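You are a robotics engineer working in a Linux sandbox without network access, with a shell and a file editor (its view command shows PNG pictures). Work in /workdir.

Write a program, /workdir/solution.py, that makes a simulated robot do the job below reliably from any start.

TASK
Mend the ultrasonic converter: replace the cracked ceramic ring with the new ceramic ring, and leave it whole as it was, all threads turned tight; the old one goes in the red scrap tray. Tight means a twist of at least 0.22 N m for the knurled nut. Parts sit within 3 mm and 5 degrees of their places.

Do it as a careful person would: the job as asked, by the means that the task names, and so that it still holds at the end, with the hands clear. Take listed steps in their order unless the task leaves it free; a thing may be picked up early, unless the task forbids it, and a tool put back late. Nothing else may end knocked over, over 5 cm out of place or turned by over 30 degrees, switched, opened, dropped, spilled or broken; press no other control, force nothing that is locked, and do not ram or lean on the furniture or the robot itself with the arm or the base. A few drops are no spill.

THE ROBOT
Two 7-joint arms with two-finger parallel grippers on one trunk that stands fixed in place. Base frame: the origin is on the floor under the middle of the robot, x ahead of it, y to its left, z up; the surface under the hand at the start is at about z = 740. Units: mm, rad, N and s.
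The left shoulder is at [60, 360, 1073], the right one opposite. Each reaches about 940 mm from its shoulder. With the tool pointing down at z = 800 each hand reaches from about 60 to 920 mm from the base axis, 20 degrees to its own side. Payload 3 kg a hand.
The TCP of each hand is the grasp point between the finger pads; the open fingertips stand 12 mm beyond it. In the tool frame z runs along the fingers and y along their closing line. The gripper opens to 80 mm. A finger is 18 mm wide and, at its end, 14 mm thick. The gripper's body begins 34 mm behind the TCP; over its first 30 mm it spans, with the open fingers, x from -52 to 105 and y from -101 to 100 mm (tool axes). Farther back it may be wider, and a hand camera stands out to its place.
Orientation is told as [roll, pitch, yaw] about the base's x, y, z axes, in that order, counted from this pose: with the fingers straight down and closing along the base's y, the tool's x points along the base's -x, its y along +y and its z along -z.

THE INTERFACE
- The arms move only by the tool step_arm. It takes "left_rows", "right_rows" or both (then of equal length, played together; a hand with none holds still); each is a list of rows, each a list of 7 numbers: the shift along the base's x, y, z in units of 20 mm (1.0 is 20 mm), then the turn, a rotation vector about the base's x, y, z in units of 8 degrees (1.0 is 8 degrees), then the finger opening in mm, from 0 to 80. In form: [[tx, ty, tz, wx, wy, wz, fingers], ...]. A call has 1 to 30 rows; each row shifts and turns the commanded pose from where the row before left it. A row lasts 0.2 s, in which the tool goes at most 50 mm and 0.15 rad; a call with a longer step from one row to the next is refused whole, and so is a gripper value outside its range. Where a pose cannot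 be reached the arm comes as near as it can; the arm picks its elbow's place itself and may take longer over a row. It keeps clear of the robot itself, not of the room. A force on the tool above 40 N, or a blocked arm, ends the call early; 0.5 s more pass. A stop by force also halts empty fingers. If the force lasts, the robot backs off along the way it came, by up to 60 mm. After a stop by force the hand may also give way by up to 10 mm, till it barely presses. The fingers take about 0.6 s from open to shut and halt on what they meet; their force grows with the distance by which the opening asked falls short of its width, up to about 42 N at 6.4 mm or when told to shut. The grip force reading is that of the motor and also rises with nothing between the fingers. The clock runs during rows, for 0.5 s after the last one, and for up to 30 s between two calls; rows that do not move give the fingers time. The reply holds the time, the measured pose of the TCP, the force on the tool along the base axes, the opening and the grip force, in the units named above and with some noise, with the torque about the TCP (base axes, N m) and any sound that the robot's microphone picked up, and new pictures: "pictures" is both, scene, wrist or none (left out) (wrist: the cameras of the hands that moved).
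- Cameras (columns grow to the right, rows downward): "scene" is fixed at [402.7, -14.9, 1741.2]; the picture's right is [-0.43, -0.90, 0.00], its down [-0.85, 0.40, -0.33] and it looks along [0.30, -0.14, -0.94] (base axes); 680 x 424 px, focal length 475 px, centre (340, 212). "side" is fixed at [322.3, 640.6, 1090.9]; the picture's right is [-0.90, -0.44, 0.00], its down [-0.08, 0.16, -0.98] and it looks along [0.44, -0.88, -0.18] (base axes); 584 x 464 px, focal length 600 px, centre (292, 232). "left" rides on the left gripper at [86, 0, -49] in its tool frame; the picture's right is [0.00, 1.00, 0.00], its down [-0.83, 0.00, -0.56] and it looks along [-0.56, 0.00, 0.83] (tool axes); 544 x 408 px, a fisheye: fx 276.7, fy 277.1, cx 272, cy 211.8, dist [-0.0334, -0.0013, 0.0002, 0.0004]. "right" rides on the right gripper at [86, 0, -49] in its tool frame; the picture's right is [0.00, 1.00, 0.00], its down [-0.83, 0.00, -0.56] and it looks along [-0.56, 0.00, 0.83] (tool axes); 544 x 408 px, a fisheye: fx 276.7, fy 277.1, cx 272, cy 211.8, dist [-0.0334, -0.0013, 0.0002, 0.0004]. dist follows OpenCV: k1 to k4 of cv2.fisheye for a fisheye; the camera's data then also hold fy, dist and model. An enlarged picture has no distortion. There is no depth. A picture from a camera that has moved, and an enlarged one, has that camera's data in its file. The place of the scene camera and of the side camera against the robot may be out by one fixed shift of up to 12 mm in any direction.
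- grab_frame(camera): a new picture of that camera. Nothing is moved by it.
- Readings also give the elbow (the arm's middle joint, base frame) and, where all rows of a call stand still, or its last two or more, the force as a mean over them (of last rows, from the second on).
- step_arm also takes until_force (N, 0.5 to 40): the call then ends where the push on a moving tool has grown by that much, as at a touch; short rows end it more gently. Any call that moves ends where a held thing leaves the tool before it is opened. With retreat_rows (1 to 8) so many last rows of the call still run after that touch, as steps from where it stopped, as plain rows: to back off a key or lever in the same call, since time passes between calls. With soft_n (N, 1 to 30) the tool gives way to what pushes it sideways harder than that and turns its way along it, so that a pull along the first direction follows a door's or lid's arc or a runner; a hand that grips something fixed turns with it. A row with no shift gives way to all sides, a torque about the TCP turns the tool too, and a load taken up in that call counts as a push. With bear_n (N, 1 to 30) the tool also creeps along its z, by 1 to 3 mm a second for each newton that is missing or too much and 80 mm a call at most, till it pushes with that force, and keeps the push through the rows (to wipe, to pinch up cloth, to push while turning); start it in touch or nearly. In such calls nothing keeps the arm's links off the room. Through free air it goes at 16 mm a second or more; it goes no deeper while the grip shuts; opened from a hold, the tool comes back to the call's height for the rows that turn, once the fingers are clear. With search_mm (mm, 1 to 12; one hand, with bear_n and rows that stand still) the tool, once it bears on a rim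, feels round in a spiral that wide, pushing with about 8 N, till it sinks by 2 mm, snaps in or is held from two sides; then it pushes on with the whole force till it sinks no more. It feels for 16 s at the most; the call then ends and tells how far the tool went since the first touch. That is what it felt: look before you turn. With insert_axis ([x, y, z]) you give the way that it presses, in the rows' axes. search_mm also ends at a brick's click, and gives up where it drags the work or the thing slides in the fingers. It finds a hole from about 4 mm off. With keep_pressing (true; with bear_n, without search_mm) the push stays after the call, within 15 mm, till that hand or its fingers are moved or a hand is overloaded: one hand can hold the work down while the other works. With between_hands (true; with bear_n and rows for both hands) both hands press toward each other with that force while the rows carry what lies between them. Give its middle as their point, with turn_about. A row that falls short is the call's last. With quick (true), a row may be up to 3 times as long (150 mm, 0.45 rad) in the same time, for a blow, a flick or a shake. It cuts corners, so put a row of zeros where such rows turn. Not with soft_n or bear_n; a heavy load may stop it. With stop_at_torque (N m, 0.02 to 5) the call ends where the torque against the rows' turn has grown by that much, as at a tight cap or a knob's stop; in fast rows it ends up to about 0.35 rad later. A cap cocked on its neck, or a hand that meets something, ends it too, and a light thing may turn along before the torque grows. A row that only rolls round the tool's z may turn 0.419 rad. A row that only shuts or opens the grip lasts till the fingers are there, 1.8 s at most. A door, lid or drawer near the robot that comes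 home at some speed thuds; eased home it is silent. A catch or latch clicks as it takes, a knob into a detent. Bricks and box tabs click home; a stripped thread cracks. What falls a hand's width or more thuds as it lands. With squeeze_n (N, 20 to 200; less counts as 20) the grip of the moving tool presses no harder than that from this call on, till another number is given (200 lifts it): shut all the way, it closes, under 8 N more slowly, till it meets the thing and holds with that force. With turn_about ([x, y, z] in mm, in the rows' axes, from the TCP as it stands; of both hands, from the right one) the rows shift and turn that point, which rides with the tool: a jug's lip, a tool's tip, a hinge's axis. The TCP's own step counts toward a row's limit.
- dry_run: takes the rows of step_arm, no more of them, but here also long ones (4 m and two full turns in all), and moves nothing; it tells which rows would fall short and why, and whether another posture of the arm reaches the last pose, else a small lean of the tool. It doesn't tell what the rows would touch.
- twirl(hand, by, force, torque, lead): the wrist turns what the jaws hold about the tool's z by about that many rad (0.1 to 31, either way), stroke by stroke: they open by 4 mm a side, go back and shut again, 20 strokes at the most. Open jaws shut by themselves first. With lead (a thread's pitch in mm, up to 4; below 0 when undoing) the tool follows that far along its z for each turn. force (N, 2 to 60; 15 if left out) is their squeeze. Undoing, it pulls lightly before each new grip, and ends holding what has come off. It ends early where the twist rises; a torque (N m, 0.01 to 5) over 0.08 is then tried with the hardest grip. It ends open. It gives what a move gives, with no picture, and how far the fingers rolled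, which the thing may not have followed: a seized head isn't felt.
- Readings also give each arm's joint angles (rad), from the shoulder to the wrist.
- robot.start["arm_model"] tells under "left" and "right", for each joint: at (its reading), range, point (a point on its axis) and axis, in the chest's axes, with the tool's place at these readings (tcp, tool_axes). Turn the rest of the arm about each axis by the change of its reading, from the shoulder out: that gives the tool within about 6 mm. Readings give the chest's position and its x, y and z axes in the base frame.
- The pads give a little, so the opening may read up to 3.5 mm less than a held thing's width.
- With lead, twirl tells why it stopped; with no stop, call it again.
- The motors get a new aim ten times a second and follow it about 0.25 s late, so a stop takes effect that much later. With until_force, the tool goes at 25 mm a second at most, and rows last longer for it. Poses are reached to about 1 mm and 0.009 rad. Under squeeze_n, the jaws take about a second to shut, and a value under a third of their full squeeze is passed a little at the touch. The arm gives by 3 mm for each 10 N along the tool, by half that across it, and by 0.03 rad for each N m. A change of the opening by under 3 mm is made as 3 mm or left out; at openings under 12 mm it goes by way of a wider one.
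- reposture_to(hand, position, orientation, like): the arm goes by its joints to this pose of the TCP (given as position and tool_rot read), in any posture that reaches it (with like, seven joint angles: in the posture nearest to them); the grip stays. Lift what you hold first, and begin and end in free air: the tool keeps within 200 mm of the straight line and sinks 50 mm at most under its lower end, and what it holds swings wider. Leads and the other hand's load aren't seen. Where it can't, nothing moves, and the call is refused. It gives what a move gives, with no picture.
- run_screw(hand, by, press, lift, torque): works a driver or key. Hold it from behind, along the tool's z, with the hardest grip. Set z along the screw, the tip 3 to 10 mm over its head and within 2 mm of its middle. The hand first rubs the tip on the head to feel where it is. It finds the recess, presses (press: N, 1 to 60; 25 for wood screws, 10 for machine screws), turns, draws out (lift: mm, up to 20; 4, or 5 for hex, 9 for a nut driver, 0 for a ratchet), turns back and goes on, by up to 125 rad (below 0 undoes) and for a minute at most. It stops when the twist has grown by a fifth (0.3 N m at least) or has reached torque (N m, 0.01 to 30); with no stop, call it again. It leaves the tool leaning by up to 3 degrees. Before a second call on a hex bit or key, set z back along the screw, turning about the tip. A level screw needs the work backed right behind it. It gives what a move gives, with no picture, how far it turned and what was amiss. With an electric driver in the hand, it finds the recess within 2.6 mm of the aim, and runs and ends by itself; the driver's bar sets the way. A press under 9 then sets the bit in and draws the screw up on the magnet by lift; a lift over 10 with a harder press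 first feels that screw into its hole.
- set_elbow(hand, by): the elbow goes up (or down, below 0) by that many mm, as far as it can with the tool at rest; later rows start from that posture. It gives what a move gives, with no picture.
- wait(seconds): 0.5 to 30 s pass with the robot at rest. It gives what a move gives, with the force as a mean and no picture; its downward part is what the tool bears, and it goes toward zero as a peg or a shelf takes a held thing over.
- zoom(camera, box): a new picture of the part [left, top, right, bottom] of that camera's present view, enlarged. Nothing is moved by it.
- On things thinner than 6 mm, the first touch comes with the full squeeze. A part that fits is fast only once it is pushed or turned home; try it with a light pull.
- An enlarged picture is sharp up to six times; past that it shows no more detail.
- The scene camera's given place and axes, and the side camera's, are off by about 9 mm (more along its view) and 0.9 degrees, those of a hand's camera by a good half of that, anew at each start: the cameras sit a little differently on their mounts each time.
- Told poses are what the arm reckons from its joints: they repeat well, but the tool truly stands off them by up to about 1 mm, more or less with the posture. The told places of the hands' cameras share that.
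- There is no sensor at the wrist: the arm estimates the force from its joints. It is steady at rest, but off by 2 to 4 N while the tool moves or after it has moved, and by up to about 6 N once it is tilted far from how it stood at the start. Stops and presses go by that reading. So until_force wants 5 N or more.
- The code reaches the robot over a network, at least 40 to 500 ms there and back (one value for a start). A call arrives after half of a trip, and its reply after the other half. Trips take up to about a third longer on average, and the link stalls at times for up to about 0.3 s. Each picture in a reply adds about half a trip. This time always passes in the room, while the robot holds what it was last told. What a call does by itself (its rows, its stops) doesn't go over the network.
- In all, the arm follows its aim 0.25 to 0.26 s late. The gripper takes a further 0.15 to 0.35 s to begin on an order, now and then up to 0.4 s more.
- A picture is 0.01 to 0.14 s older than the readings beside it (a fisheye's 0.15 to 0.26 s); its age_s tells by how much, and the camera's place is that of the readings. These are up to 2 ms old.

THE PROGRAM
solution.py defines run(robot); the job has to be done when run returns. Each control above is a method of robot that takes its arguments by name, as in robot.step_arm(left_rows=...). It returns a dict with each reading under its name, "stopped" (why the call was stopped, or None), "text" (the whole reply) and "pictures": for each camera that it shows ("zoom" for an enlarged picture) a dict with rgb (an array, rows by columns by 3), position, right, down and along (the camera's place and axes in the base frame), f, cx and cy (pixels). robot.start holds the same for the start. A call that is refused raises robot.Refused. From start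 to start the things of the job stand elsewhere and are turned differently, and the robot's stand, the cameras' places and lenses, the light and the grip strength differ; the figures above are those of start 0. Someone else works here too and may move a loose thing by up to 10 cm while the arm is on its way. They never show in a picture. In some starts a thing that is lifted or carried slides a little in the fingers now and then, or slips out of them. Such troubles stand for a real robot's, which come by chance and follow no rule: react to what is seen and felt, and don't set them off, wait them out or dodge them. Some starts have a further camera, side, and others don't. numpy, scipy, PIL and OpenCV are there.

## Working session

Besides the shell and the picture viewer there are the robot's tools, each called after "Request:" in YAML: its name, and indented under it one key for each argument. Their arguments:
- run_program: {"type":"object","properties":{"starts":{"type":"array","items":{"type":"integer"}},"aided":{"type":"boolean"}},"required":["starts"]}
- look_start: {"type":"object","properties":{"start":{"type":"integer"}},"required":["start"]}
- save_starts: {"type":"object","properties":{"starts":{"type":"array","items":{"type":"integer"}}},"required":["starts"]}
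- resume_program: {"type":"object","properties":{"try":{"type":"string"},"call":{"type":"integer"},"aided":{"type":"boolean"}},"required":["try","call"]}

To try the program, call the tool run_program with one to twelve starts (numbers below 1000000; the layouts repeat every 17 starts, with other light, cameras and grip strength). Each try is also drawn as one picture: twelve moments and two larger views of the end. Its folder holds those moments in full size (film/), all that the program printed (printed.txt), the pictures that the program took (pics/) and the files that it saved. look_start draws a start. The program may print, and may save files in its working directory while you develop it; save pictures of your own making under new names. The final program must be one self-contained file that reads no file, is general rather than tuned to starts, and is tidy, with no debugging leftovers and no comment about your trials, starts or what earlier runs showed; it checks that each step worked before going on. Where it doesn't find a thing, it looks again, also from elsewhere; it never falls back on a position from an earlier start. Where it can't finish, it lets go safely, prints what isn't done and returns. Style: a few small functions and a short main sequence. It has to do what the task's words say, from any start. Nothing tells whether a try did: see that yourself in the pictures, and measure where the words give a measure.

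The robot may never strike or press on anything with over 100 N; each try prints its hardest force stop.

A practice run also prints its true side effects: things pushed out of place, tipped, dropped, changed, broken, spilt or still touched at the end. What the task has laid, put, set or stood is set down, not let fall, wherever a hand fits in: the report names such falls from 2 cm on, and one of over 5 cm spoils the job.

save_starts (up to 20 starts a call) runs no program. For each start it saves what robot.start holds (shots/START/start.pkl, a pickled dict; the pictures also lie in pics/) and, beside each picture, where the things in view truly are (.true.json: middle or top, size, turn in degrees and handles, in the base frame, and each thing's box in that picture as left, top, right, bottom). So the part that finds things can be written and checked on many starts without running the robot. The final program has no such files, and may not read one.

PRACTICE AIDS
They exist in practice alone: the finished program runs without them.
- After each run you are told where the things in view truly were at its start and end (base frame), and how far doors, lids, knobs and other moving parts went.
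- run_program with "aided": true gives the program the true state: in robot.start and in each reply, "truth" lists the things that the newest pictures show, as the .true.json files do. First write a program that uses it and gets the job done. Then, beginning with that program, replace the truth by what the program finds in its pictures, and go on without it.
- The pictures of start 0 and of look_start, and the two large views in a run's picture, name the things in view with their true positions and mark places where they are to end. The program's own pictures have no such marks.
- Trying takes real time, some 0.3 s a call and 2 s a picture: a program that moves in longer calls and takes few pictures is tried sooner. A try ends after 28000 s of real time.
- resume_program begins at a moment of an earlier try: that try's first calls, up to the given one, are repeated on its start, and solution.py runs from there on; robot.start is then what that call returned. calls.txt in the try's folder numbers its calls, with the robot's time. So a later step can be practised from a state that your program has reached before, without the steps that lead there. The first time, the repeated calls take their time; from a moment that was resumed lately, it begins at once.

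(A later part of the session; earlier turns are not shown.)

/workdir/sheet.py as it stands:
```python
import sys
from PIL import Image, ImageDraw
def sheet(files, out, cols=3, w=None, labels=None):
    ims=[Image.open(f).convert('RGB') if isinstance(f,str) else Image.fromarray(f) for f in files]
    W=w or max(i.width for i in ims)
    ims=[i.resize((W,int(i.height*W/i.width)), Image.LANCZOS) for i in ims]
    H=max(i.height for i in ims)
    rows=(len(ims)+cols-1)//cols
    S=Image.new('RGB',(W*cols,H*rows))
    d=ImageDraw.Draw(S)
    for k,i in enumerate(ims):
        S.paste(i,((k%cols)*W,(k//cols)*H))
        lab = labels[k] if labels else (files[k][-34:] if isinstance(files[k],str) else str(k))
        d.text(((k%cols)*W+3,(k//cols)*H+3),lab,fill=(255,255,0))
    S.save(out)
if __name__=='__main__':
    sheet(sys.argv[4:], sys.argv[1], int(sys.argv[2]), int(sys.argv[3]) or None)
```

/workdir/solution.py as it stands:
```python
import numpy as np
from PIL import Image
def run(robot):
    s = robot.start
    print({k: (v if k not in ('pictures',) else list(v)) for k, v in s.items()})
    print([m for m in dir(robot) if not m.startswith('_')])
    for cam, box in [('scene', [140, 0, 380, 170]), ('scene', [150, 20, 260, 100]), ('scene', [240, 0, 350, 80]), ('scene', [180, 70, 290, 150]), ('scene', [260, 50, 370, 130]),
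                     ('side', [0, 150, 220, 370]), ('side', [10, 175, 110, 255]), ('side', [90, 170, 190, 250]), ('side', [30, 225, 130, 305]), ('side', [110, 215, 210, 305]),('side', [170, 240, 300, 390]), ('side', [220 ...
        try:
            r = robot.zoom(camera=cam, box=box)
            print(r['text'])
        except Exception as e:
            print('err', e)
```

View /workdir/v/a.png

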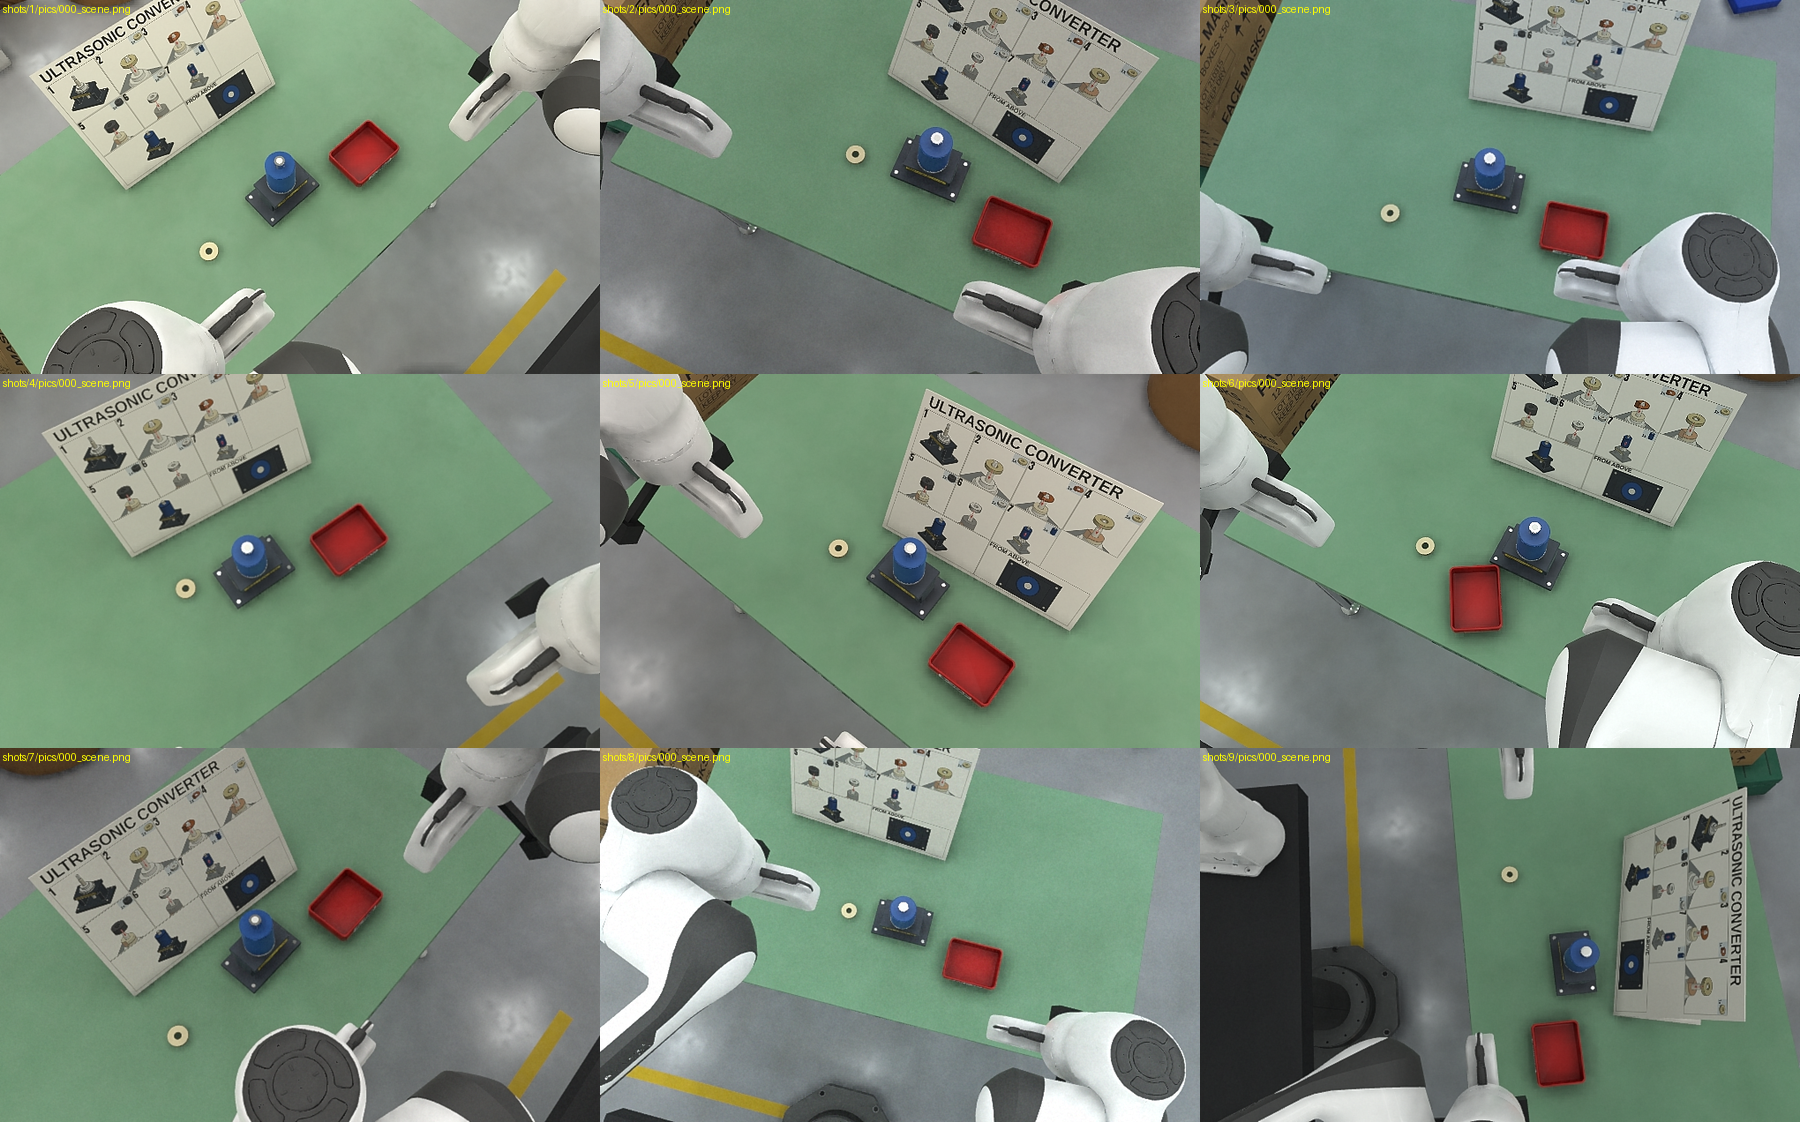

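View /workdir/v/b.png

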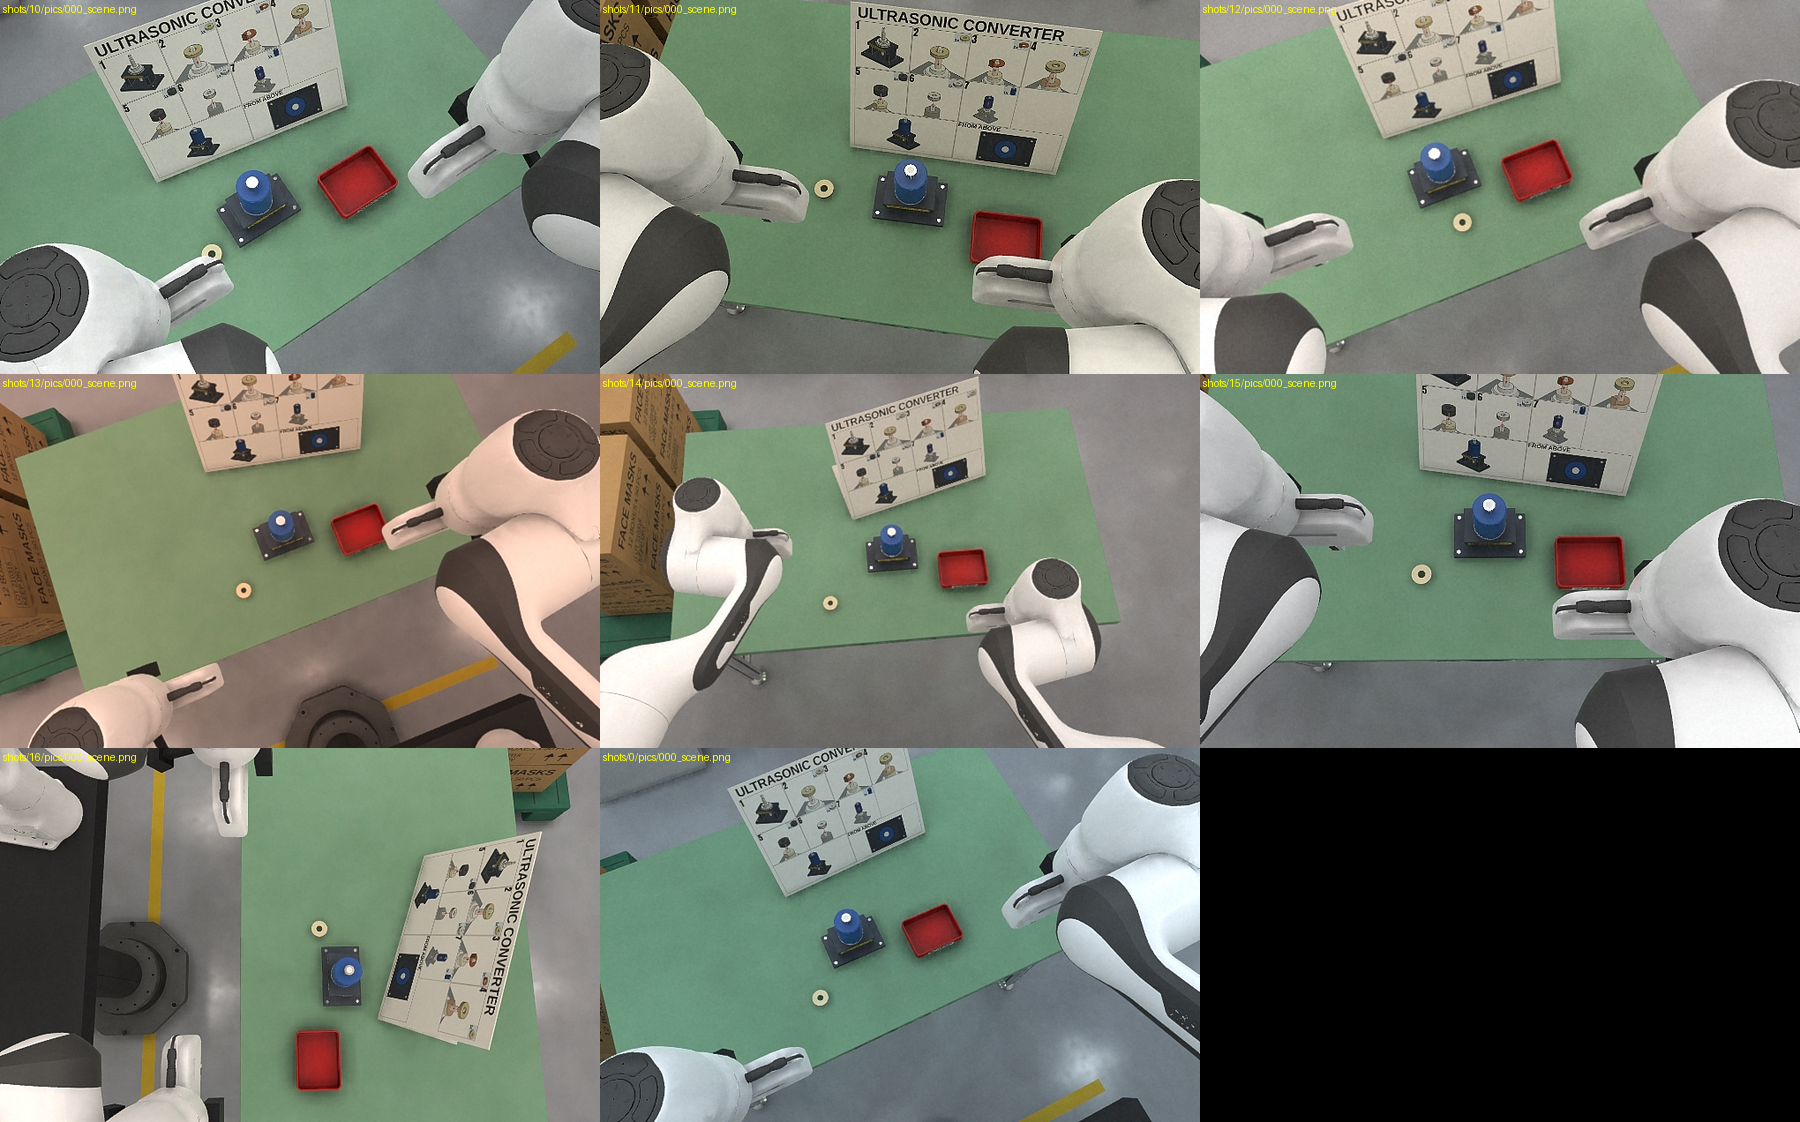

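```bash
cd /workdir; cat > lib0.py <<'EOF'
import numpy as np, cv2, pickle
from scipy.spatial.transform import Rotation as Rot
DOWN = np.diag([-1.0, 1.0, -1.0])
def rot_of(rpy): return Rot.from_euler('xyz', rpy).as_matrix() @ DOWN
def yawed(a, pitch=0.0): return rot_of([0, np.radians(pitch), np.radians(a)])
class Arm:
    def __init__(s, robot, side):
        s.robot, s.side = robot, side
        s.take(robot.start); s.open = 80.0 if s.width>78 else (0.0 if robot.start[side+'_finger_force']>5 else s.width)
    def take(s, r):
        s.r = r
        s.p = np.array(r[s.side+'_position']); s.R = rot_of(r[s.side+'_tool_rot'])
        s.f = np.array(r[s.side+'_wrist_force']); s.width = r[s.side+'_gripper_width']
        return r
    def show(s, tag=''):
        r=s.r; k=s.side
        extra=[l for l in r['text'].split('\n') if not l.startswith(('left_','right_','chest','t:','truth'))]
        print(tag, 't=%.1f'%r['t'], r[k+'_position'], r[k+'_tool_rot'], 'F', r[k+'_wrist_force'], 'T', r[k+'_wrist_torque'], 'w', r[k+'_gripper_width'], r[k+'_finger_force'], r['stopped'], extra)
    def rows(s, rows, **kw):
        kw.setdefault('pictures', 'none')
        return s.take(s.robot.step_arm(**{s.side+'_rows': rows}, **kw))
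    def move(s, p=None, R=None, fingers=None, step=35.0, **kw):
        if fingers is not None: s.open = fingers
        d = np.zeros(3) if p is None else np.array(p, float) - s.p
        w = np.zeros(3) if R is None else Rot.from_matrix(R @ s.R.T).as_rotvec()
        n = int(max(1, np.ceil(np.linalg.norm(d)/step), np.ceil(np.linalg.norm(w)/0.13)))
        row = [*(d/n/20), *(np.degrees(w)/n/8), s.open]
        while n > 0:
            r = s.rows([row]*min(n,30), **kw); n -= 30
            if r['stopped']: break
        return r
    def grip(s, w, **kw):
        s.open = w
        return s.rows([[0]*6+[w]], **kw)
def truth(r):
    for t in r.get('truth', []): print('   ', {k:v for k,v in t.items() if k!='box'})
def project(cam, P):
    d = np.asarray(P, float) - cam['position']
    x, y, z = d @ cam['right'], d @ cam['down'], d @ cam['along']
    if cam.get('model') == 'fisheye':
        r = np.hypot(x, y) + 1e-9; th = np.arctan2(r, z); k = cam['dist']
        td = th*(1+k[0]*th**2+k[1]*th**4+k[2]*th**6+k[3]*th**8)
        return np.stack([cam['cx']+cam['f']*td*x/r, cam['cy']+cam['fy']*td*y/r], -1)
    return np.stack([cam['cx']+cam['f']*x/z, cam['cy']+cam['f']*y/z], -1)
def zoom_at(robot, name, cam, P, half):
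    u, v = project(cam, P); h, w = cam['rgb'].shape[:2]
    a = half*w/h
    return robot.zoom(camera=name, box=[int(u-a), int(v-half), int(u+a), int(v+half)])
EOF
cat > exp.py <<'EOF'
def run(robot):
    R = Arm(robot,'right'); L = Arm(robot,'left')
    side = robot.start['pictures']['side']
    C = np.array([770,-60.])
    R.move([*C, 1000], yawed(0)); R.show('above')
    R.move([*C, 1000], yawed(0)); R.show('above2')
    R.move([*C, 930], yawed(0), pictures='wrist'); R.show('near'); truth(R.r)
    print(R.r.keys())
    r = zoom_at(robot,'right',R.r['pictures']['right'],[*C,890],60); print({k:v for k,v in r['pictures']['zoom'].items() if k!='rgb'}, r.keys())
    R.move([*C, 878], yawed(0), step=15); R.show('at')
    R.grip(0); R.show('grip')
    R.move([*C, 888], step=2); R.show('lift1')
    R.move([*C, 900], step=4, pictures='both'); R.show('lift2'); truth(R.r)
    R.move([*C, 1000], step=15, pictures='both'); R.show('lift3'); truth(R.r)
    r = zoom_at(robot,'side',side,[*C,850],45); truth(r)
EOF
cat lib0.py exp.py > solution.py
```

```text
(no output)
```

Request:
run_program:
  starts: [0]
  aided: true

```text
start 0: the program ran to its end; ended at 14 s after 10 calls; force stops 0; side effects: conv cover is still touched; picture: runs/003_start0/film.png
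truly, at the start (base frame, mm): ceramic ring middle [671.0, 67.0, 744.0], turned -70.0 degrees; converter cover middle [770.0, -60.0, 859.0], turned -90.0 degrees; red scrap tray top [710.0, -250.0, 744.0], turned -90.0 degrees
truly, at the end (base frame, mm): ceramic ring middle [671.0, 67.0, 744.0], turned -70.0 degrees; copper electrode middle [767.0, -60.0, 845.0], turned 180.0 degrees; ceramic ring middle [770.0, -60.0, 842.0], turned -90.0 degrees; steel back block middle [770.0, -60.0, 855.0], turned -90.0 degrees; knurled nut middle [770.0, -60.0, 871.0], turned -90.0 degrees; converter cover middle [769.0, -59.0, 981.0], turned -90.0 degrees; cracked ceramic ring middle [770.0, -60.0, 832.0], turned -90.0 degrees; red scrap tray top [710.0, -250.0, 744.0], turned -90.0 degrees; scrap tray middle [710.0, -250.0, 755.0], turned -90.0 degrees; leaflet middle [1066.0, -151.0, 873.0], turned -87.0 degrees
.0, 842.0], 'size': [38.0, 38.0, 8.0], 'yaw': -90.0, 'tilt': 0, 'foot_top_z': [838.0, 846.0]}
    {'name': 'steel back block', 'centre': [770.0, -60.0, 855.0], 'size': [38.0, 38.0, 18.0], 'yaw': -90.0, 'tilt': 0, 'foot_top_z': [846.0, 864.0]}
    {'name': 'knurled nut', 'centre': [770.0, -60.0, 871.0], 'size': [30.0, 30.0, 14.0], 'yaw': -90.0, 'tilt': 0, 'foot_top_z': [864.0, 878.0]}
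    {'name': 'converter cover', 'centre': [769.0, -59.0, 982.0], 'size': [58.0, 58.0, 94.0], 'yaw': -90.0, 'tilt': 0, 'foot_top_z': [934.0, 1029.0]}
    {'name': 'cracked ceramic ring', 'centre': [770.0, -60.0, 832.0], 'size': [38.0, 38.0, 8.0], 'yaw': -90.0, 'tilt': 0, 'foot_top_z': [828.0, 836.0]}
    {'name': 'red scrap tray', 'top': [710.0, -250.0, 744.0], 'size': [116.0, 86.0], 'yaw': -90.0}
    {'name': 'scrap tray', 'centre': [710.0, -250.0, 755.0], 'size': [130.0, 100.0, 30.0], 'yaw': -90.0, 'tilt': 0, 'foot_top_z': [740.0, 770.0]}
    {'name': 'leaflet', 'centre': [1066.0, -151.0, 873.0], 'size': [420.0, 193.0, 265.0], 'yaw': -87.0, 'tilt': 0, 'foot_top_z': [740.0, 1005.0]}
    {'name': 'ceramic ring', 'centre': [671.0, 67.0, 744.0], 'size': [38.0, 38.0, 8.0], 'yaw': -70.0, 'tilt': 0, 'foot_top_z': [740.0, 748.0]}
    {'name': 'copper electrode', 'centre': [767.0, -60.0, 845.0], 'size': [44.0, 38.0, 18.0], 'yaw': 180.0, 'tilt': 0, 'foot_top_z': [836.0, 854.0]}
    {'name': 'ceramic ring', 'centre': [770.0, -60.0, 842.0], 'size': [38.0, 38.0, 8.0], 'yaw': -90.0, 'tilt': 0, 'foot_top_z': [838.0, 846.0]}
    {'name': 'steel back block', 'centre': [770.0, -60.0, 855.0], 'size': [38.0, 38.0, 18.0], 'yaw': -90.0, 'tilt': 0, 'foot_top_z': [846.0, 864.0]}
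    {'name': 'knurled nut', 'centre': [770.0, -60.0, 871.0], 'size': [30.0, 30.0, 14.0], 'yaw': -90.0, 'tilt': 0, 'foot_top_z': [864.0, 878.0]}
    {'name': 'converter cover', 'centre': [769.0, -59.0, 981.0], 'size': [58.0, 58.0, 94.0], 'yaw': -90.0, 'tilt': 0, 'foot_top_z': [934.0, 1029.0]}
    {'name': 'cracked ceramic ring', 'centre': [770.0, -60.0, 832.0], 'size': [38.0, 38.0, 8.0], 'yaw': -90.0, 'tilt': 0, 'foot_top_z': [828.0, 836.0]}
    {'name': 'red scrap tray', 'top': [710.0, -250.0, 744.0], 'size': [116.0, 86.0], 'yaw': -90.0}
    {'name': 'scrap tray', 'centre': [710.0, -250.0, 755.0], 'size': [130.0, 100.0, 30.0], 'yaw': -90.0, 'tilt': 0, 'foot_top_z': [740.0, 770.0]}
    {'name': 'leaflet', 'centre': [1066.0, -151.0, 873.0], 'size': [420.0, 193.0, 265.0], 'yaw': -87.0, 'tilt': 0, 'foot_top_z': [740.0, 1005.0]}
```

```bash
cd /workdir; grep -v "^    {" runs/003_start0/printed.txt; ls runs/003_start0/pics; cat runs/003_start0/calls.txt; python3 sheet.py v/a.png 3 600 runs/003_start0/pics/00[1-9]*.png runs/003_start0/pics/01*.png
```

```text
above t=3.0 [770.4, -60.4, 1001.0] [-0.002, 0.002, -0.002] F [-0.2, -0.9, 1.2] T [0.04, 0.11, -0.08] w 80.0 0.1 None ["right joints allow a turn about the tool's z of: [1.745, -4.189]"]
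above2 t=3.8 [770.0, -59.8, 1000.1] [0.0, 0.002, 0.0] F [0.0, -0.8, -0.9] T [0.09, 0.09, -0.08] w 80.0 0.0 None ["right joints allow a turn about the tool's z of: [1.745, -4.189]"]
near t=5.0 [769.8, -59.6, 929.1] [0.0, 0.0, 0.0] F [0.2, 1.2, 2.1] T [-0.22, 0.01, -0.05] w 80.0 0.1 None ["right joints allow a turn about the tool's z of: [1.745, -4.363]"]
dict_keys(['stopped', 'text', 't', 'left_position', 'left_tool_rot', 'left_wrist_force', 'left_wrist_torque', 'left_gripper_width', 'left_finger_force', 'left_joint angles', 'left_elbow', 'right_position', 'right_tool_rot', 'right_wrist_force', 'right_wrist_torque', 'right_gripper_width', 'right_finger_force', 'right_joint angles', 'right_elbow', "right joints allow a turn about the tool's z of", 'chest position', 'chest axes', 'truth', 'pictures'])
{'position': array([683. , -60.1, 977.1]), 'right': array([0.0011, 1.    , 0.0011]), 'down': array([ 0.8268, -0.0015,  0.5624]), 'along': array([ 5.624e-01,  3.000e-04, -8.268e-01]), 'f': 854.0, 'cx': 275.3, 'cy': 96.8, 'age_s': 0.179} dict_keys(['stopped', 'text', '3.09 times; it has an f, cx and cy of its own', 'truth', 'pictures'])
at t=6.6 [770.6, -60.1, 878.5] [0.0, -0.002, 0.0] F [0.4, 0.3, 0.8] T [-0.16, 0.09, -0.07] w 80.0 0.1 None ["right joints allow a turn about the tool's z of: [1.745, -4.363]"]
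grip t=8.3 [770.5, -60.6, 878.1] [0.0, 0.0, 0.0] F [0.6, -0.1, 0.5] T [-0.13, 0.1, -0.03] w 57.6 42.2 None ["right joints allow a turn about the tool's z of: [1.745, -4.363]"]
lift1 t=9.8 [770.5, -60.5, 878.2] [0.0, 0.002, 0.0] F [7.8, 0.8, -15.2] T [0.0, -0.03, -0.01] w 57.6 41.9 None ["right joints allow a turn about the tool's z of: [1.745, -4.363]"]
lift2 t=11.6 [769.3, -59.2, 909.9] [0.002, -0.005, 0.0] F [1.1, 0.3, -0.7] T [-0.14, 0.2, -0.09] w 57.6 41.6 None ["right joints allow a turn about the tool's z of: [1.745, -4.363]", 'heard: pop']
lift3 t=13.8 [769.9, -59.7, 1000.6] [0.002, -0.005, 0.0] F [1.7, 1.3, -0.4] T [-0.22, 0.08, -0.22] w 57.6 42.1 None ["right joints allow a turn about the tool's z of: [1.745, -4.189]"]
000_left.json
000_left.png
000_right.json
000_right.png
000_scene.json
000_scene.png
000_side.json
000_side.png
003_right.json
003_right.png
004_zoom.json
004_zoom.png
009_right.json
009_right.png
009_scene.json
009_scene.png
010_right.json
010_right.png
010_scene.json
010_scene.png
011_zoom.json
011_zoom.png
1 3.0 s step_arm
2 3.8 s step_arm
3 5.0 s step_arm
4 5.1 s zoom
5 6.6 s step_arm
6 8.3 s step_arm
7 9.8 s step_arm
8 11.6 s step_arm
9 13.8 s step_arm
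10 13.9 s zoom
```

View /workdir/v/a.png

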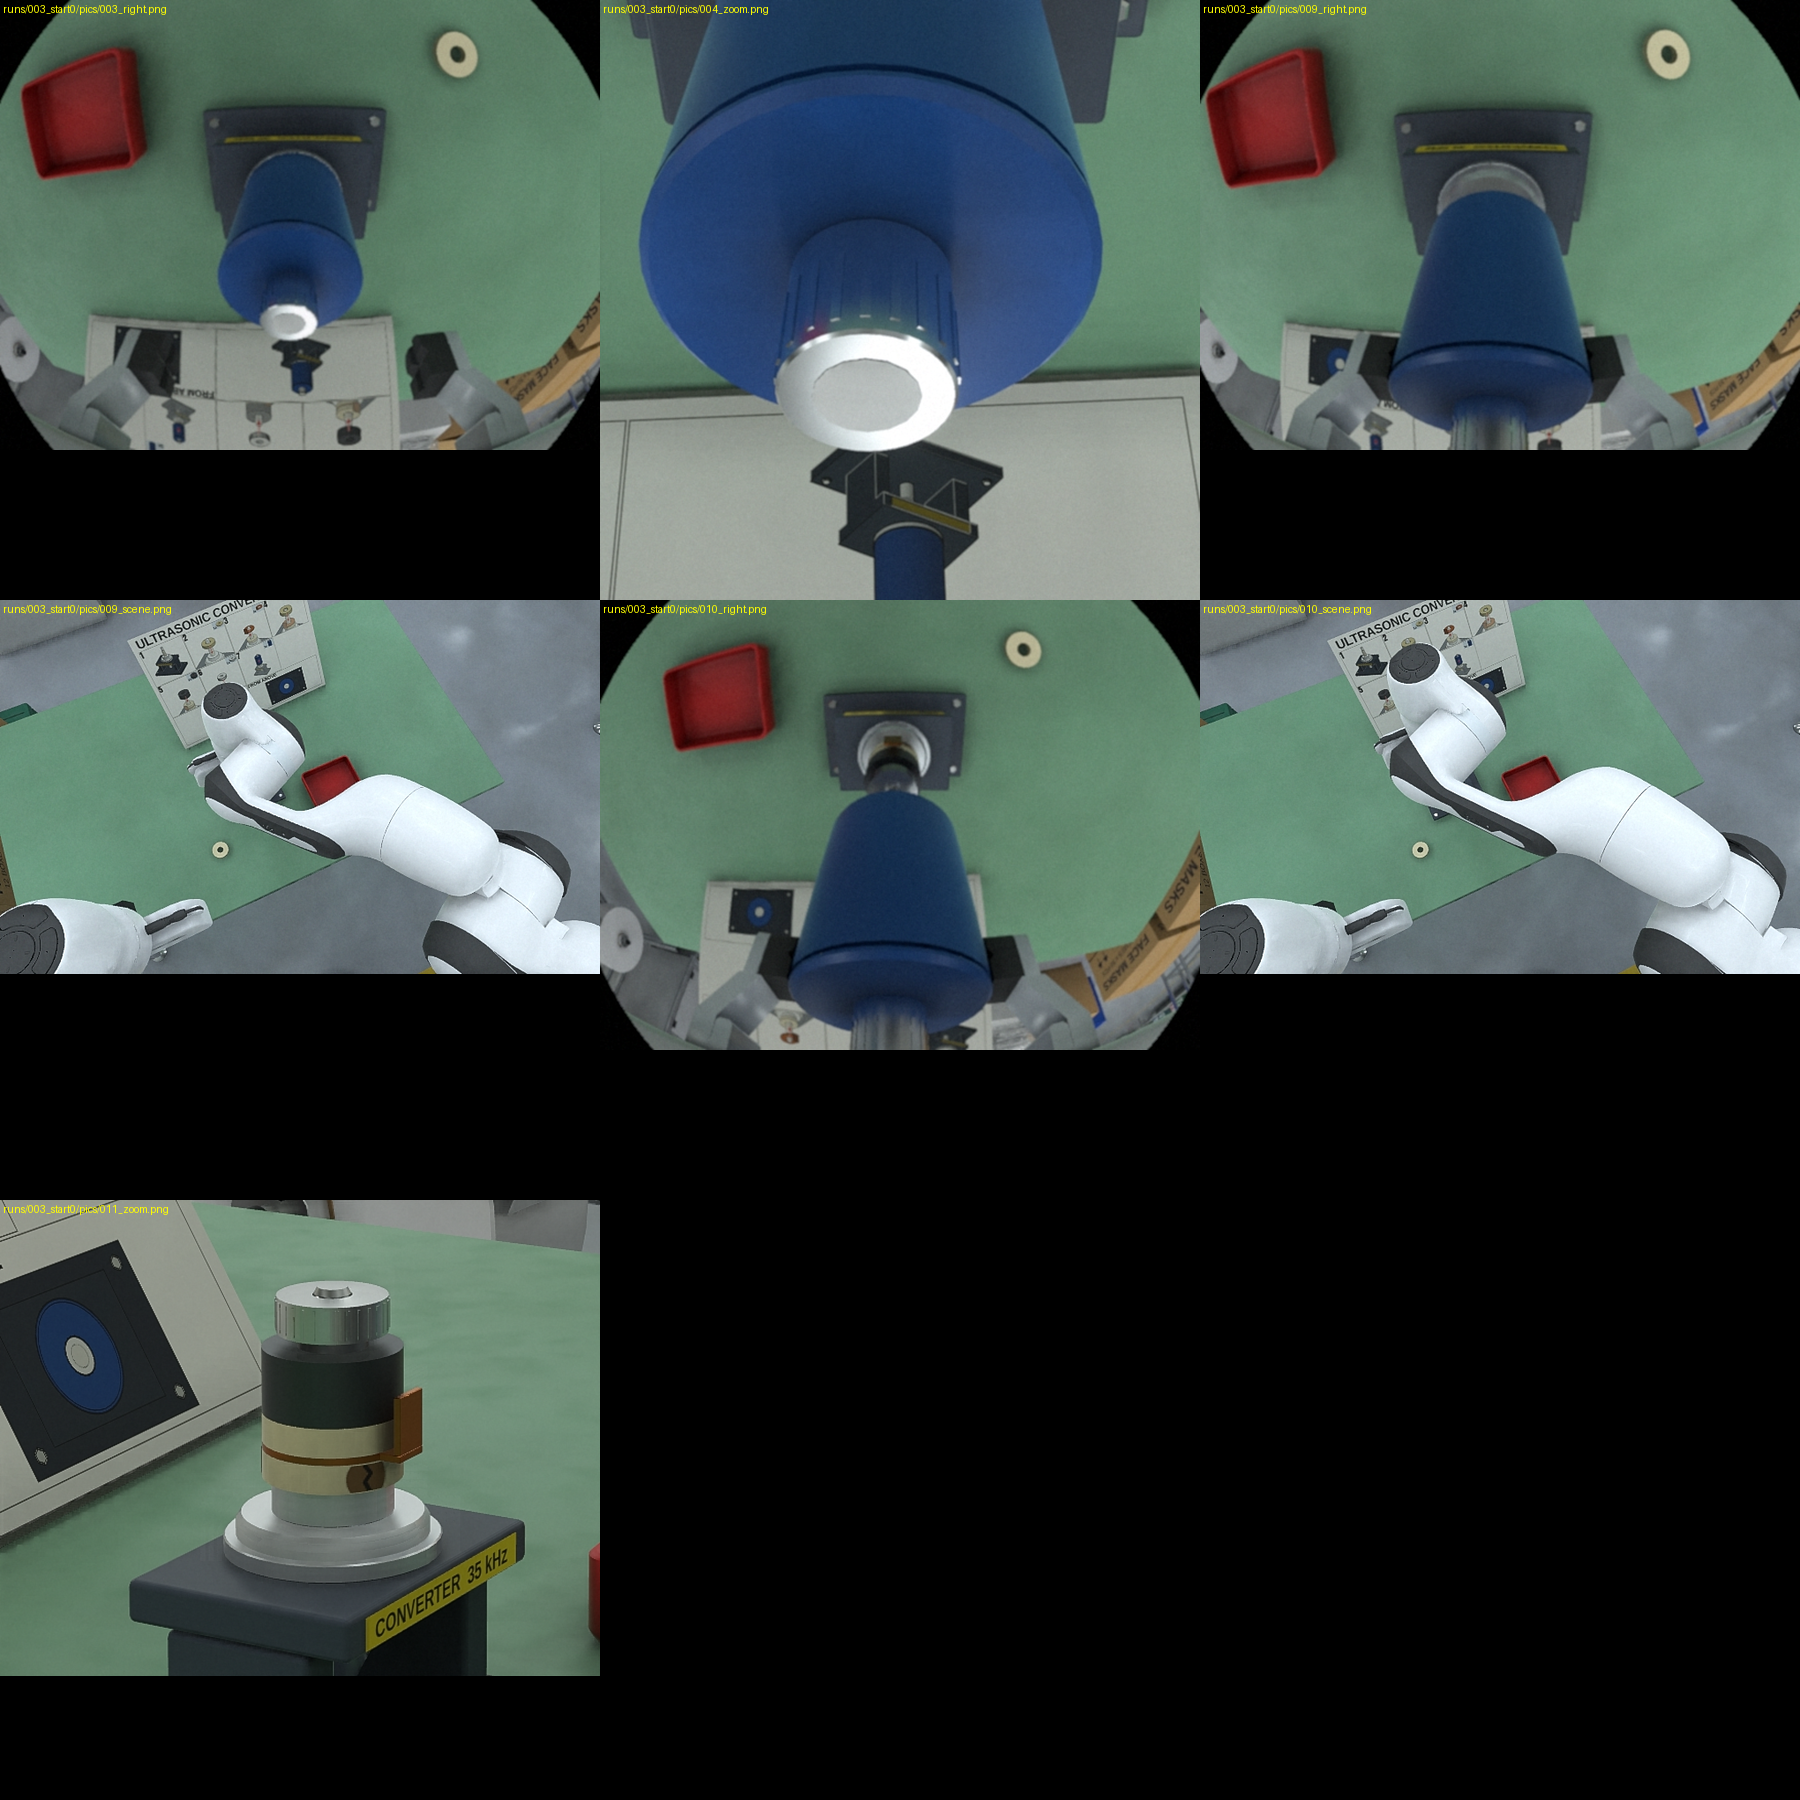

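```bash
cd /workdir; python3 - <<'EOF'
import re
s=open('lib0.py').read()
s=s.replace("""        s.take(robot.start); s.open""","""        s.take(robot.start); s.sync(); s.open""")
s=s.replace("""    def show(s""","""    def sync(s): s.cp, s.cR = s.p.copy(), s.R.copy()
    def show(s""")
s=s.replace("""        return s.take(s.robot.step_arm(**{s.side+'_rows': rows}, **kw))""","""        r = s.take(s.robot.step_arm(**{s.side+'_rows': rows}, **kw))
        for row in rows:
            s.cp = s.cp + 20*np.array(row[:3]); s.cR = Rot.from_rotvec(np.radians(8*np.array(row[3:6]))).as_matrix() @ s.cR
        if r['stopped'] or 'bear_n' in kw or 'soft_n' in kw: s.sync()
        return r
    def twirl(s, **kw):
        r = s.take(s.robot.twirl(hand=s.side, **kw)); s.sync(); s.open = 0 if r[s.side+'_finger_force']>3 else s.width
        return r
    def settle(s, p, R=None, n=3, tol=0.25):
        for _ in range(n):
            e = np.array(p, float) - s.p
            w = np.zeros(3) if R is None else Rot.from_matrix(R @ s.R.T).as_rotvec()
            if np.abs(e).max() < tol and np.abs(w).max()<0.003: break
            s.rows([[*(e/20), *(np.degrees(w)/8), s.open]])
        s.sync()""")
s=s.replace("np.array(p, float) - s.p\n        w = np.zeros(3) if R is None else Rot.from_matrix(R @ s.R.T).as_rotvec()\n        n =","np.array(p, float) - s.cp\n        w = np.zeros(3) if R is None else Rot.from_matrix(R @ s.cR.T).as_rotvec()\n        n =")
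s=s.replace("""def truth(r):
    for t in r.get('truth', []): print('   ', {k:v for k,v in t.items() if k!='box'})""","""def truth(r, names=None):
    for t in r.get('truth', []):
        if 'centre' in t and (names is None or any(n in t['name'] for n in names)): print('   ', t['name'], t['centre'], t['yaw'], t['tilt'], t['foot_top_z'])""")
s=s.replace("'chest','t:','truth'","'chest','t:','truth','right joints','left joints'")
open('lib0.py','w').write(s)
EOF
cat > exp.py <<'EOF'
def run(robot):
    R = Arm(robot,'right'); L = Arm(robot,'left')
    side = pickle.load(open('/workdir/shots/0/start.pkl','rb'))['pictures']['side'] if 0 else dict(position=np.array([322.3,640.6,1090.9]),right=np.array([-0.8958,-0.4444,0]),down=np.array([-0.0778,0.1569,-0.9845]),along=np.array([0.4376,-0.882,-0.1752]),f=600.4,cx=292,cy=232,rgb=np.zeros((464,584,3)))
    C = np.array([770,-60.])
    R.move([640,-120,1000]); R.show('over')
    R.move([640,-120,815]); R.show('low')
    R.move([640,-120,795], step=2, until_force=5); R.show('down')
    R.grip(80); R.show('open')
    R.move([640,-120,930]); R.move([*C,930], yawed(0), pictures='wrist'); truth(R.r); R.show('above')
    zoom_at(robot,'right',R.r['pictures']['right'],[*C,855],60)
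    R.move([*C,878], fingers=45, step=15); R.settle([*C,878], yawed(0)); R.show('at nut')
    r=robot.grab_frame(camera='right')
    R.twirl(by=-3.0, force=60, torque=1.0, lead=-1.5); R.show('twirl'); print(R.r['text'][-600:])
    r = zoom_at(robot,'side',side,[*C,860],30); truth(r,['nut'])
    R.twirl(by=-6.3, force=20, lead=-1.5); R.show('twirl')
    r = zoom_at(robot,'side',side,[*C,860],30); truth(r,['nut'])
    R.twirl(by=-12.6, force=20, lead=-1.5); R.show('twirl')
    r = zoom_at(robot,'side',side,[*C,860],30); truth(r,['nut'])
EOF
cat lib0.py exp.py > solution.py
```

```text
(no output)
```

Request:
resume_program:
  try: "003_start0"
  call: 9
  aided: true

```text
start 0: the program ran to its end; ended at 139 s after 18 calls; force stops 1, the hardest at 43 N; side effects: none; picture: runs/004_start0/film.png
truly, at the start (base frame, mm): ceramic ring middle [671.0, 67.0, 744.0], turned -70.0 degrees; converter cover middle [770.0, -60.0, 859.0], turned -90.0 degrees; red scrap tray top [710.0, -250.0, 744.0], turned -90.0 degrees
truly, at the end (base frame, mm): ceramic ring middle [671.0, 67.0, 744.0], turned -70.0 degrees; copper electrode middle [767.0, -60.0, 845.0], turned -180.0 degrees; ceramic ring middle [770.0, -60.0, 842.0], turned -90.0 degrees; steel back block middle [770.0, -60.0, 855.0], turned -90.0 degrees; knurled nut middle [770.0, -60.0, 876.0], turned 84.0 degrees; converter cover middle [656.0, 0.0, 769.0], turned -159.0 degrees; cracked ceramic ring middle [770.0, -60.0, 832.0], turned -90.0 degrees; red scrap tray top [710.0, -250.0, 744.0], turned -90.0 degrees; scrap tray middle [710.0, -250.0, 755.0], turned -90.0 degrees; leaflet middle [1066.0, -151.0, 873.0], turned -87.0 degrees
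ode [767.0, -60.0, 845.0] 180.0 0 [836.0, 854.0]
    ceramic ring [770.0, -60.0, 842.0] -90.0 0 [838.0, 846.0]
    steel back block [770.0, -60.0, 855.0] -90.0 0 [846.0, 864.0]
    knurled nut [770.0, -60.0, 871.0] -90.0 0 [864.0, 878.0]
    converter cover [604.0, -83.0, 796.0] 77.0 83 [749.0, 842.0]
    cracked ceramic ring [770.0, -60.0, 832.0] -90.0 0 [828.0, 836.0]
    scrap tray [710.0, -250.0, 755.0] -90.0 0 [740.0, 770.0]
    leaflet [1066.0, -151.0, 873.0] -87.0 0 [740.0, 1005.0]
above t=24.0 [746.5, -70.9, 933.4] [-0.021, 0.033, -0.002] F [-0.2, 1.4, 1.0] T [-0.25, 0.04, -0.13] w 79.6 0.0 stopped in row 5 (right hand): the force on the tool passed its limit at 43 N (the readings are from after the stop); the commanded pose is now the measured one ['stops so far: 1, the hardest at 43 N', 'stopped in row 5 (right hand): the force on the tool passed its limit at 43 N (the readings are from after the stop); the commanded pose is now the measured one']
at nut t=28.2 [770.8, -60.5, 878.7] [0.0, -0.002, -0.001] F [-0.9, -0.6, -0.7] T [-0.1, -0.09, -0.17] w 44.5 0.0 None ['stops so far: 1, the hardest at 43 N']
twirl t=39.2 [769.1, -60.5, 879.3] [0.0, 0.003, 3.0] F [3.2, -0.5, -0.1] T [-0.17, 0.28, -0.08] w 45.1 0.1 None ['stops so far: 1, the hardest at 43 N', 'fingers rolled: -3.002', 'strokes: 2']
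 [0.225, -0.281, 0.162, 2.21, 0.047, 1.208, 0.365]
left_elbow: [48.1, 349.0, 1399.0]
right_position: [769.1, -60.5, 879.3]
right_tool_rot: [0.0, 0.003, 3.0]
right_wrist_force: [3.2, -0.5, -0.1]
right_mean force: [3.1, -0.53, -0.02]
right_wrist_torque: [-0.17, 0.28, -0.08]
right_gripper_width: 45.1
right_finger_force: 0.1
right_joint angles: [0.073, 1.019, 0.55, 1.103, -0.513, 1.145, -2.389]
right_elbow: [362.1, -295.1, 1178.9]
chest position: [0.0, 0.1, 1073.0]
chest axes: [[1.0, 0.0, 0.0], [0.0, 1.0, 0.0], [0.0, 0.0, 1.0]]
stops so far: 1, the hardest at 43 N
fingers rolled: -3.002
strokes: 2
    knurled nut [770.0, -60.0, 872.0] 82.0 0 [865.0, 879.0]
twirl t=75.1 [769.4, -60.4, 880.7] [-0.007, 0.007, 3.026] F [0.0, 1.3, 0.1] T [-0.36, 0.01, -0.16] w 45.5 0.0 None ['stops so far: 1, the hardest at 43 N', 'fingers rolled: -6.301', 'strokes: 3']
    knurled nut [770.0, -60.0, 873.0] 83.0 0 [866.0, 880.0]
twirl t=139.1 [769.6, -60.7, 884.3] [-0.014, 0.009, 3.067] F [0.5, -0.2, -0.5] T [-0.31, 0.06, 0.04] w 45.5 0.0 None ['stops so far: 1, the hardest at 43 N', 'fingers rolled: -12.601', 'strokes: 5']
    knurled nut [770.0, -60.0, 876.0] 84.0 0 [869.0, 883.0]
```

```bash
cd /workdir; head -12 runs/004_start0/printed.txt; cat runs/004_start0/calls.txt
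```

```text
over t=15.4 [639.6, -119.9, 1000.0] [0.002, -0.006, 0.0] F [0.5, 0.2, -1.1] T [-0.21, 0.15, -0.19] w 57.6 41.6 None []
low t=17.4 [639.8, -119.8, 814.5] [0.002, -0.006, 0.0] F [1.1, -0.7, -0.5] T [-0.01, 0.11, 0.03] w 57.6 41.7 None []
down t=19.6 [640.3, -120.4, 806.1] [0.002, -0.004, 0.0] F [-0.5, -0.1, 0.2] T [-0.16, -0.13, -0.04] w 57.6 41.7 stopped in row 8 (right hand): the force on the tool changed by as much as was asked; the commanded pose now lies on the row's line, as far along as the tool got ["stopped in row 8 (right hand): the force on the tool changed by as much as was asked; the commanded pose now lies on the row's line, as far along as the tool got"]
open t=20.9 [640.2, -120.3, 806.1] [0.002, -0.004, 0.0] F [-0.5, 0.2, 0.3] T [-0.13, -0.11, -0.07] w 79.6 0.0 None []
    ceramic ring [671.0, 67.0, 744.0] -70.0 0 [740.0, 748.0]
    copper electrode [767.0, -60.0, 845.0] 180.0 0 [836.0, 854.0]
    ceramic ring [770.0, -60.0, 842.0] -90.0 0 [838.0, 846.0]
    steel back block [770.0, -60.0, 855.0] -90.0 0 [846.0, 864.0]
    knurled nut [770.0, -60.0, 871.0] -90.0 0 [864.0, 878.0]
    converter cover [604.0, -83.0, 796.0] 77.0 83 [749.0, 842.0]
    cracked ceramic ring [770.0, -60.0, 832.0] -90.0 0 [828.0, 836.0]
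    scrap tray [710.0, -250.0, 755.0] -90.0 0 [740.0, 770.0]
1 3.0 s step_arm
2 3.8 s step_arm
3 5.0 s step_arm
4 5.1 s zoom
5 6.6 s step_arm
6 8.3 s step_arm
7 9.8 s step_arm
8 11.6 s step_arm
9 13.8 s step_arm
10 15.4 s step_arm
11 17.4 s step_arm
12 19.6 s step_arm
13 20.9 s step_arm
14 22.3 s step_arm
15 24.0 s step_arm
16 24.1 s zoom
17 25.8 s step_arm
18 26.6 s step_arm
19 27.4 s step_arm
20 28.2 s step_arm
21 28.2 s grab_frame
22 39.2 s twirl
23 39.3 s zoom
24 75.1 s twirl
25 75.2 s zoom
26 139.1 s twirl
27 139.2 s zoom
```

View /workdir/runs/004_start0/film.png

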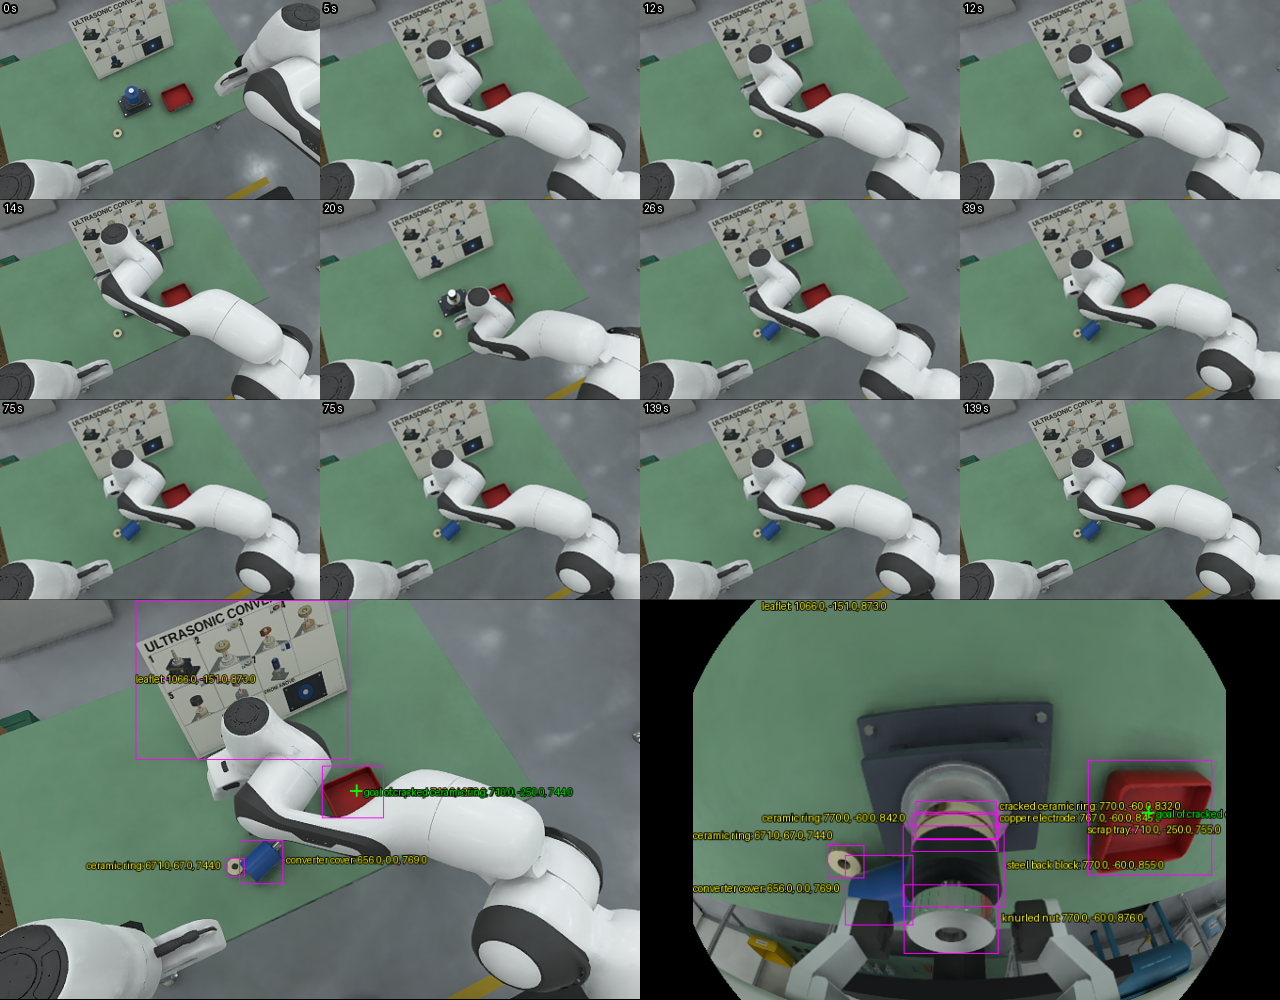

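```bash
cd /workdir; cat >> lib0.py <<'EOF'
SIDE0 = dict(position=np.array([322.3,640.6,1090.9]),right=np.array([-0.8958,-0.4444,0]),down=np.array([-0.0778,0.1569,-0.9845]),along=np.array([0.4376,-0.882,-0.1752]),f=600.4,cx=292,cy=232,rgb=np.zeros((464,584,3)))
EOF
cat > exp.py <<'EOF'
def run(robot):
    R = Arm(robot,'right'); L = Arm(robot,'left')
    C = np.array([770,-60.])
    r = zoom_at(robot,'side',SIDE0,[640,-120,820],70); truth(r,['cover'])
    robot.grab_frame(camera='right')
    R.move([640,-120,930], pictures='wrist'); R.show('up'); truth(R.r,['cover'])
    r = zoom_at(robot,'side',SIDE0,[640,-120,860],100); truth(r,['cover'])
    R.move([700,-90,930], pictures='wrist'); R.show('up'); truth(R.r,['cover'])
    r = zoom_at(robot,'side',SIDE0,[700,-90,860],100); truth(r,['cover'])
EOF
cat lib0.py exp.py > solution.py
```

```text
(no output)
```

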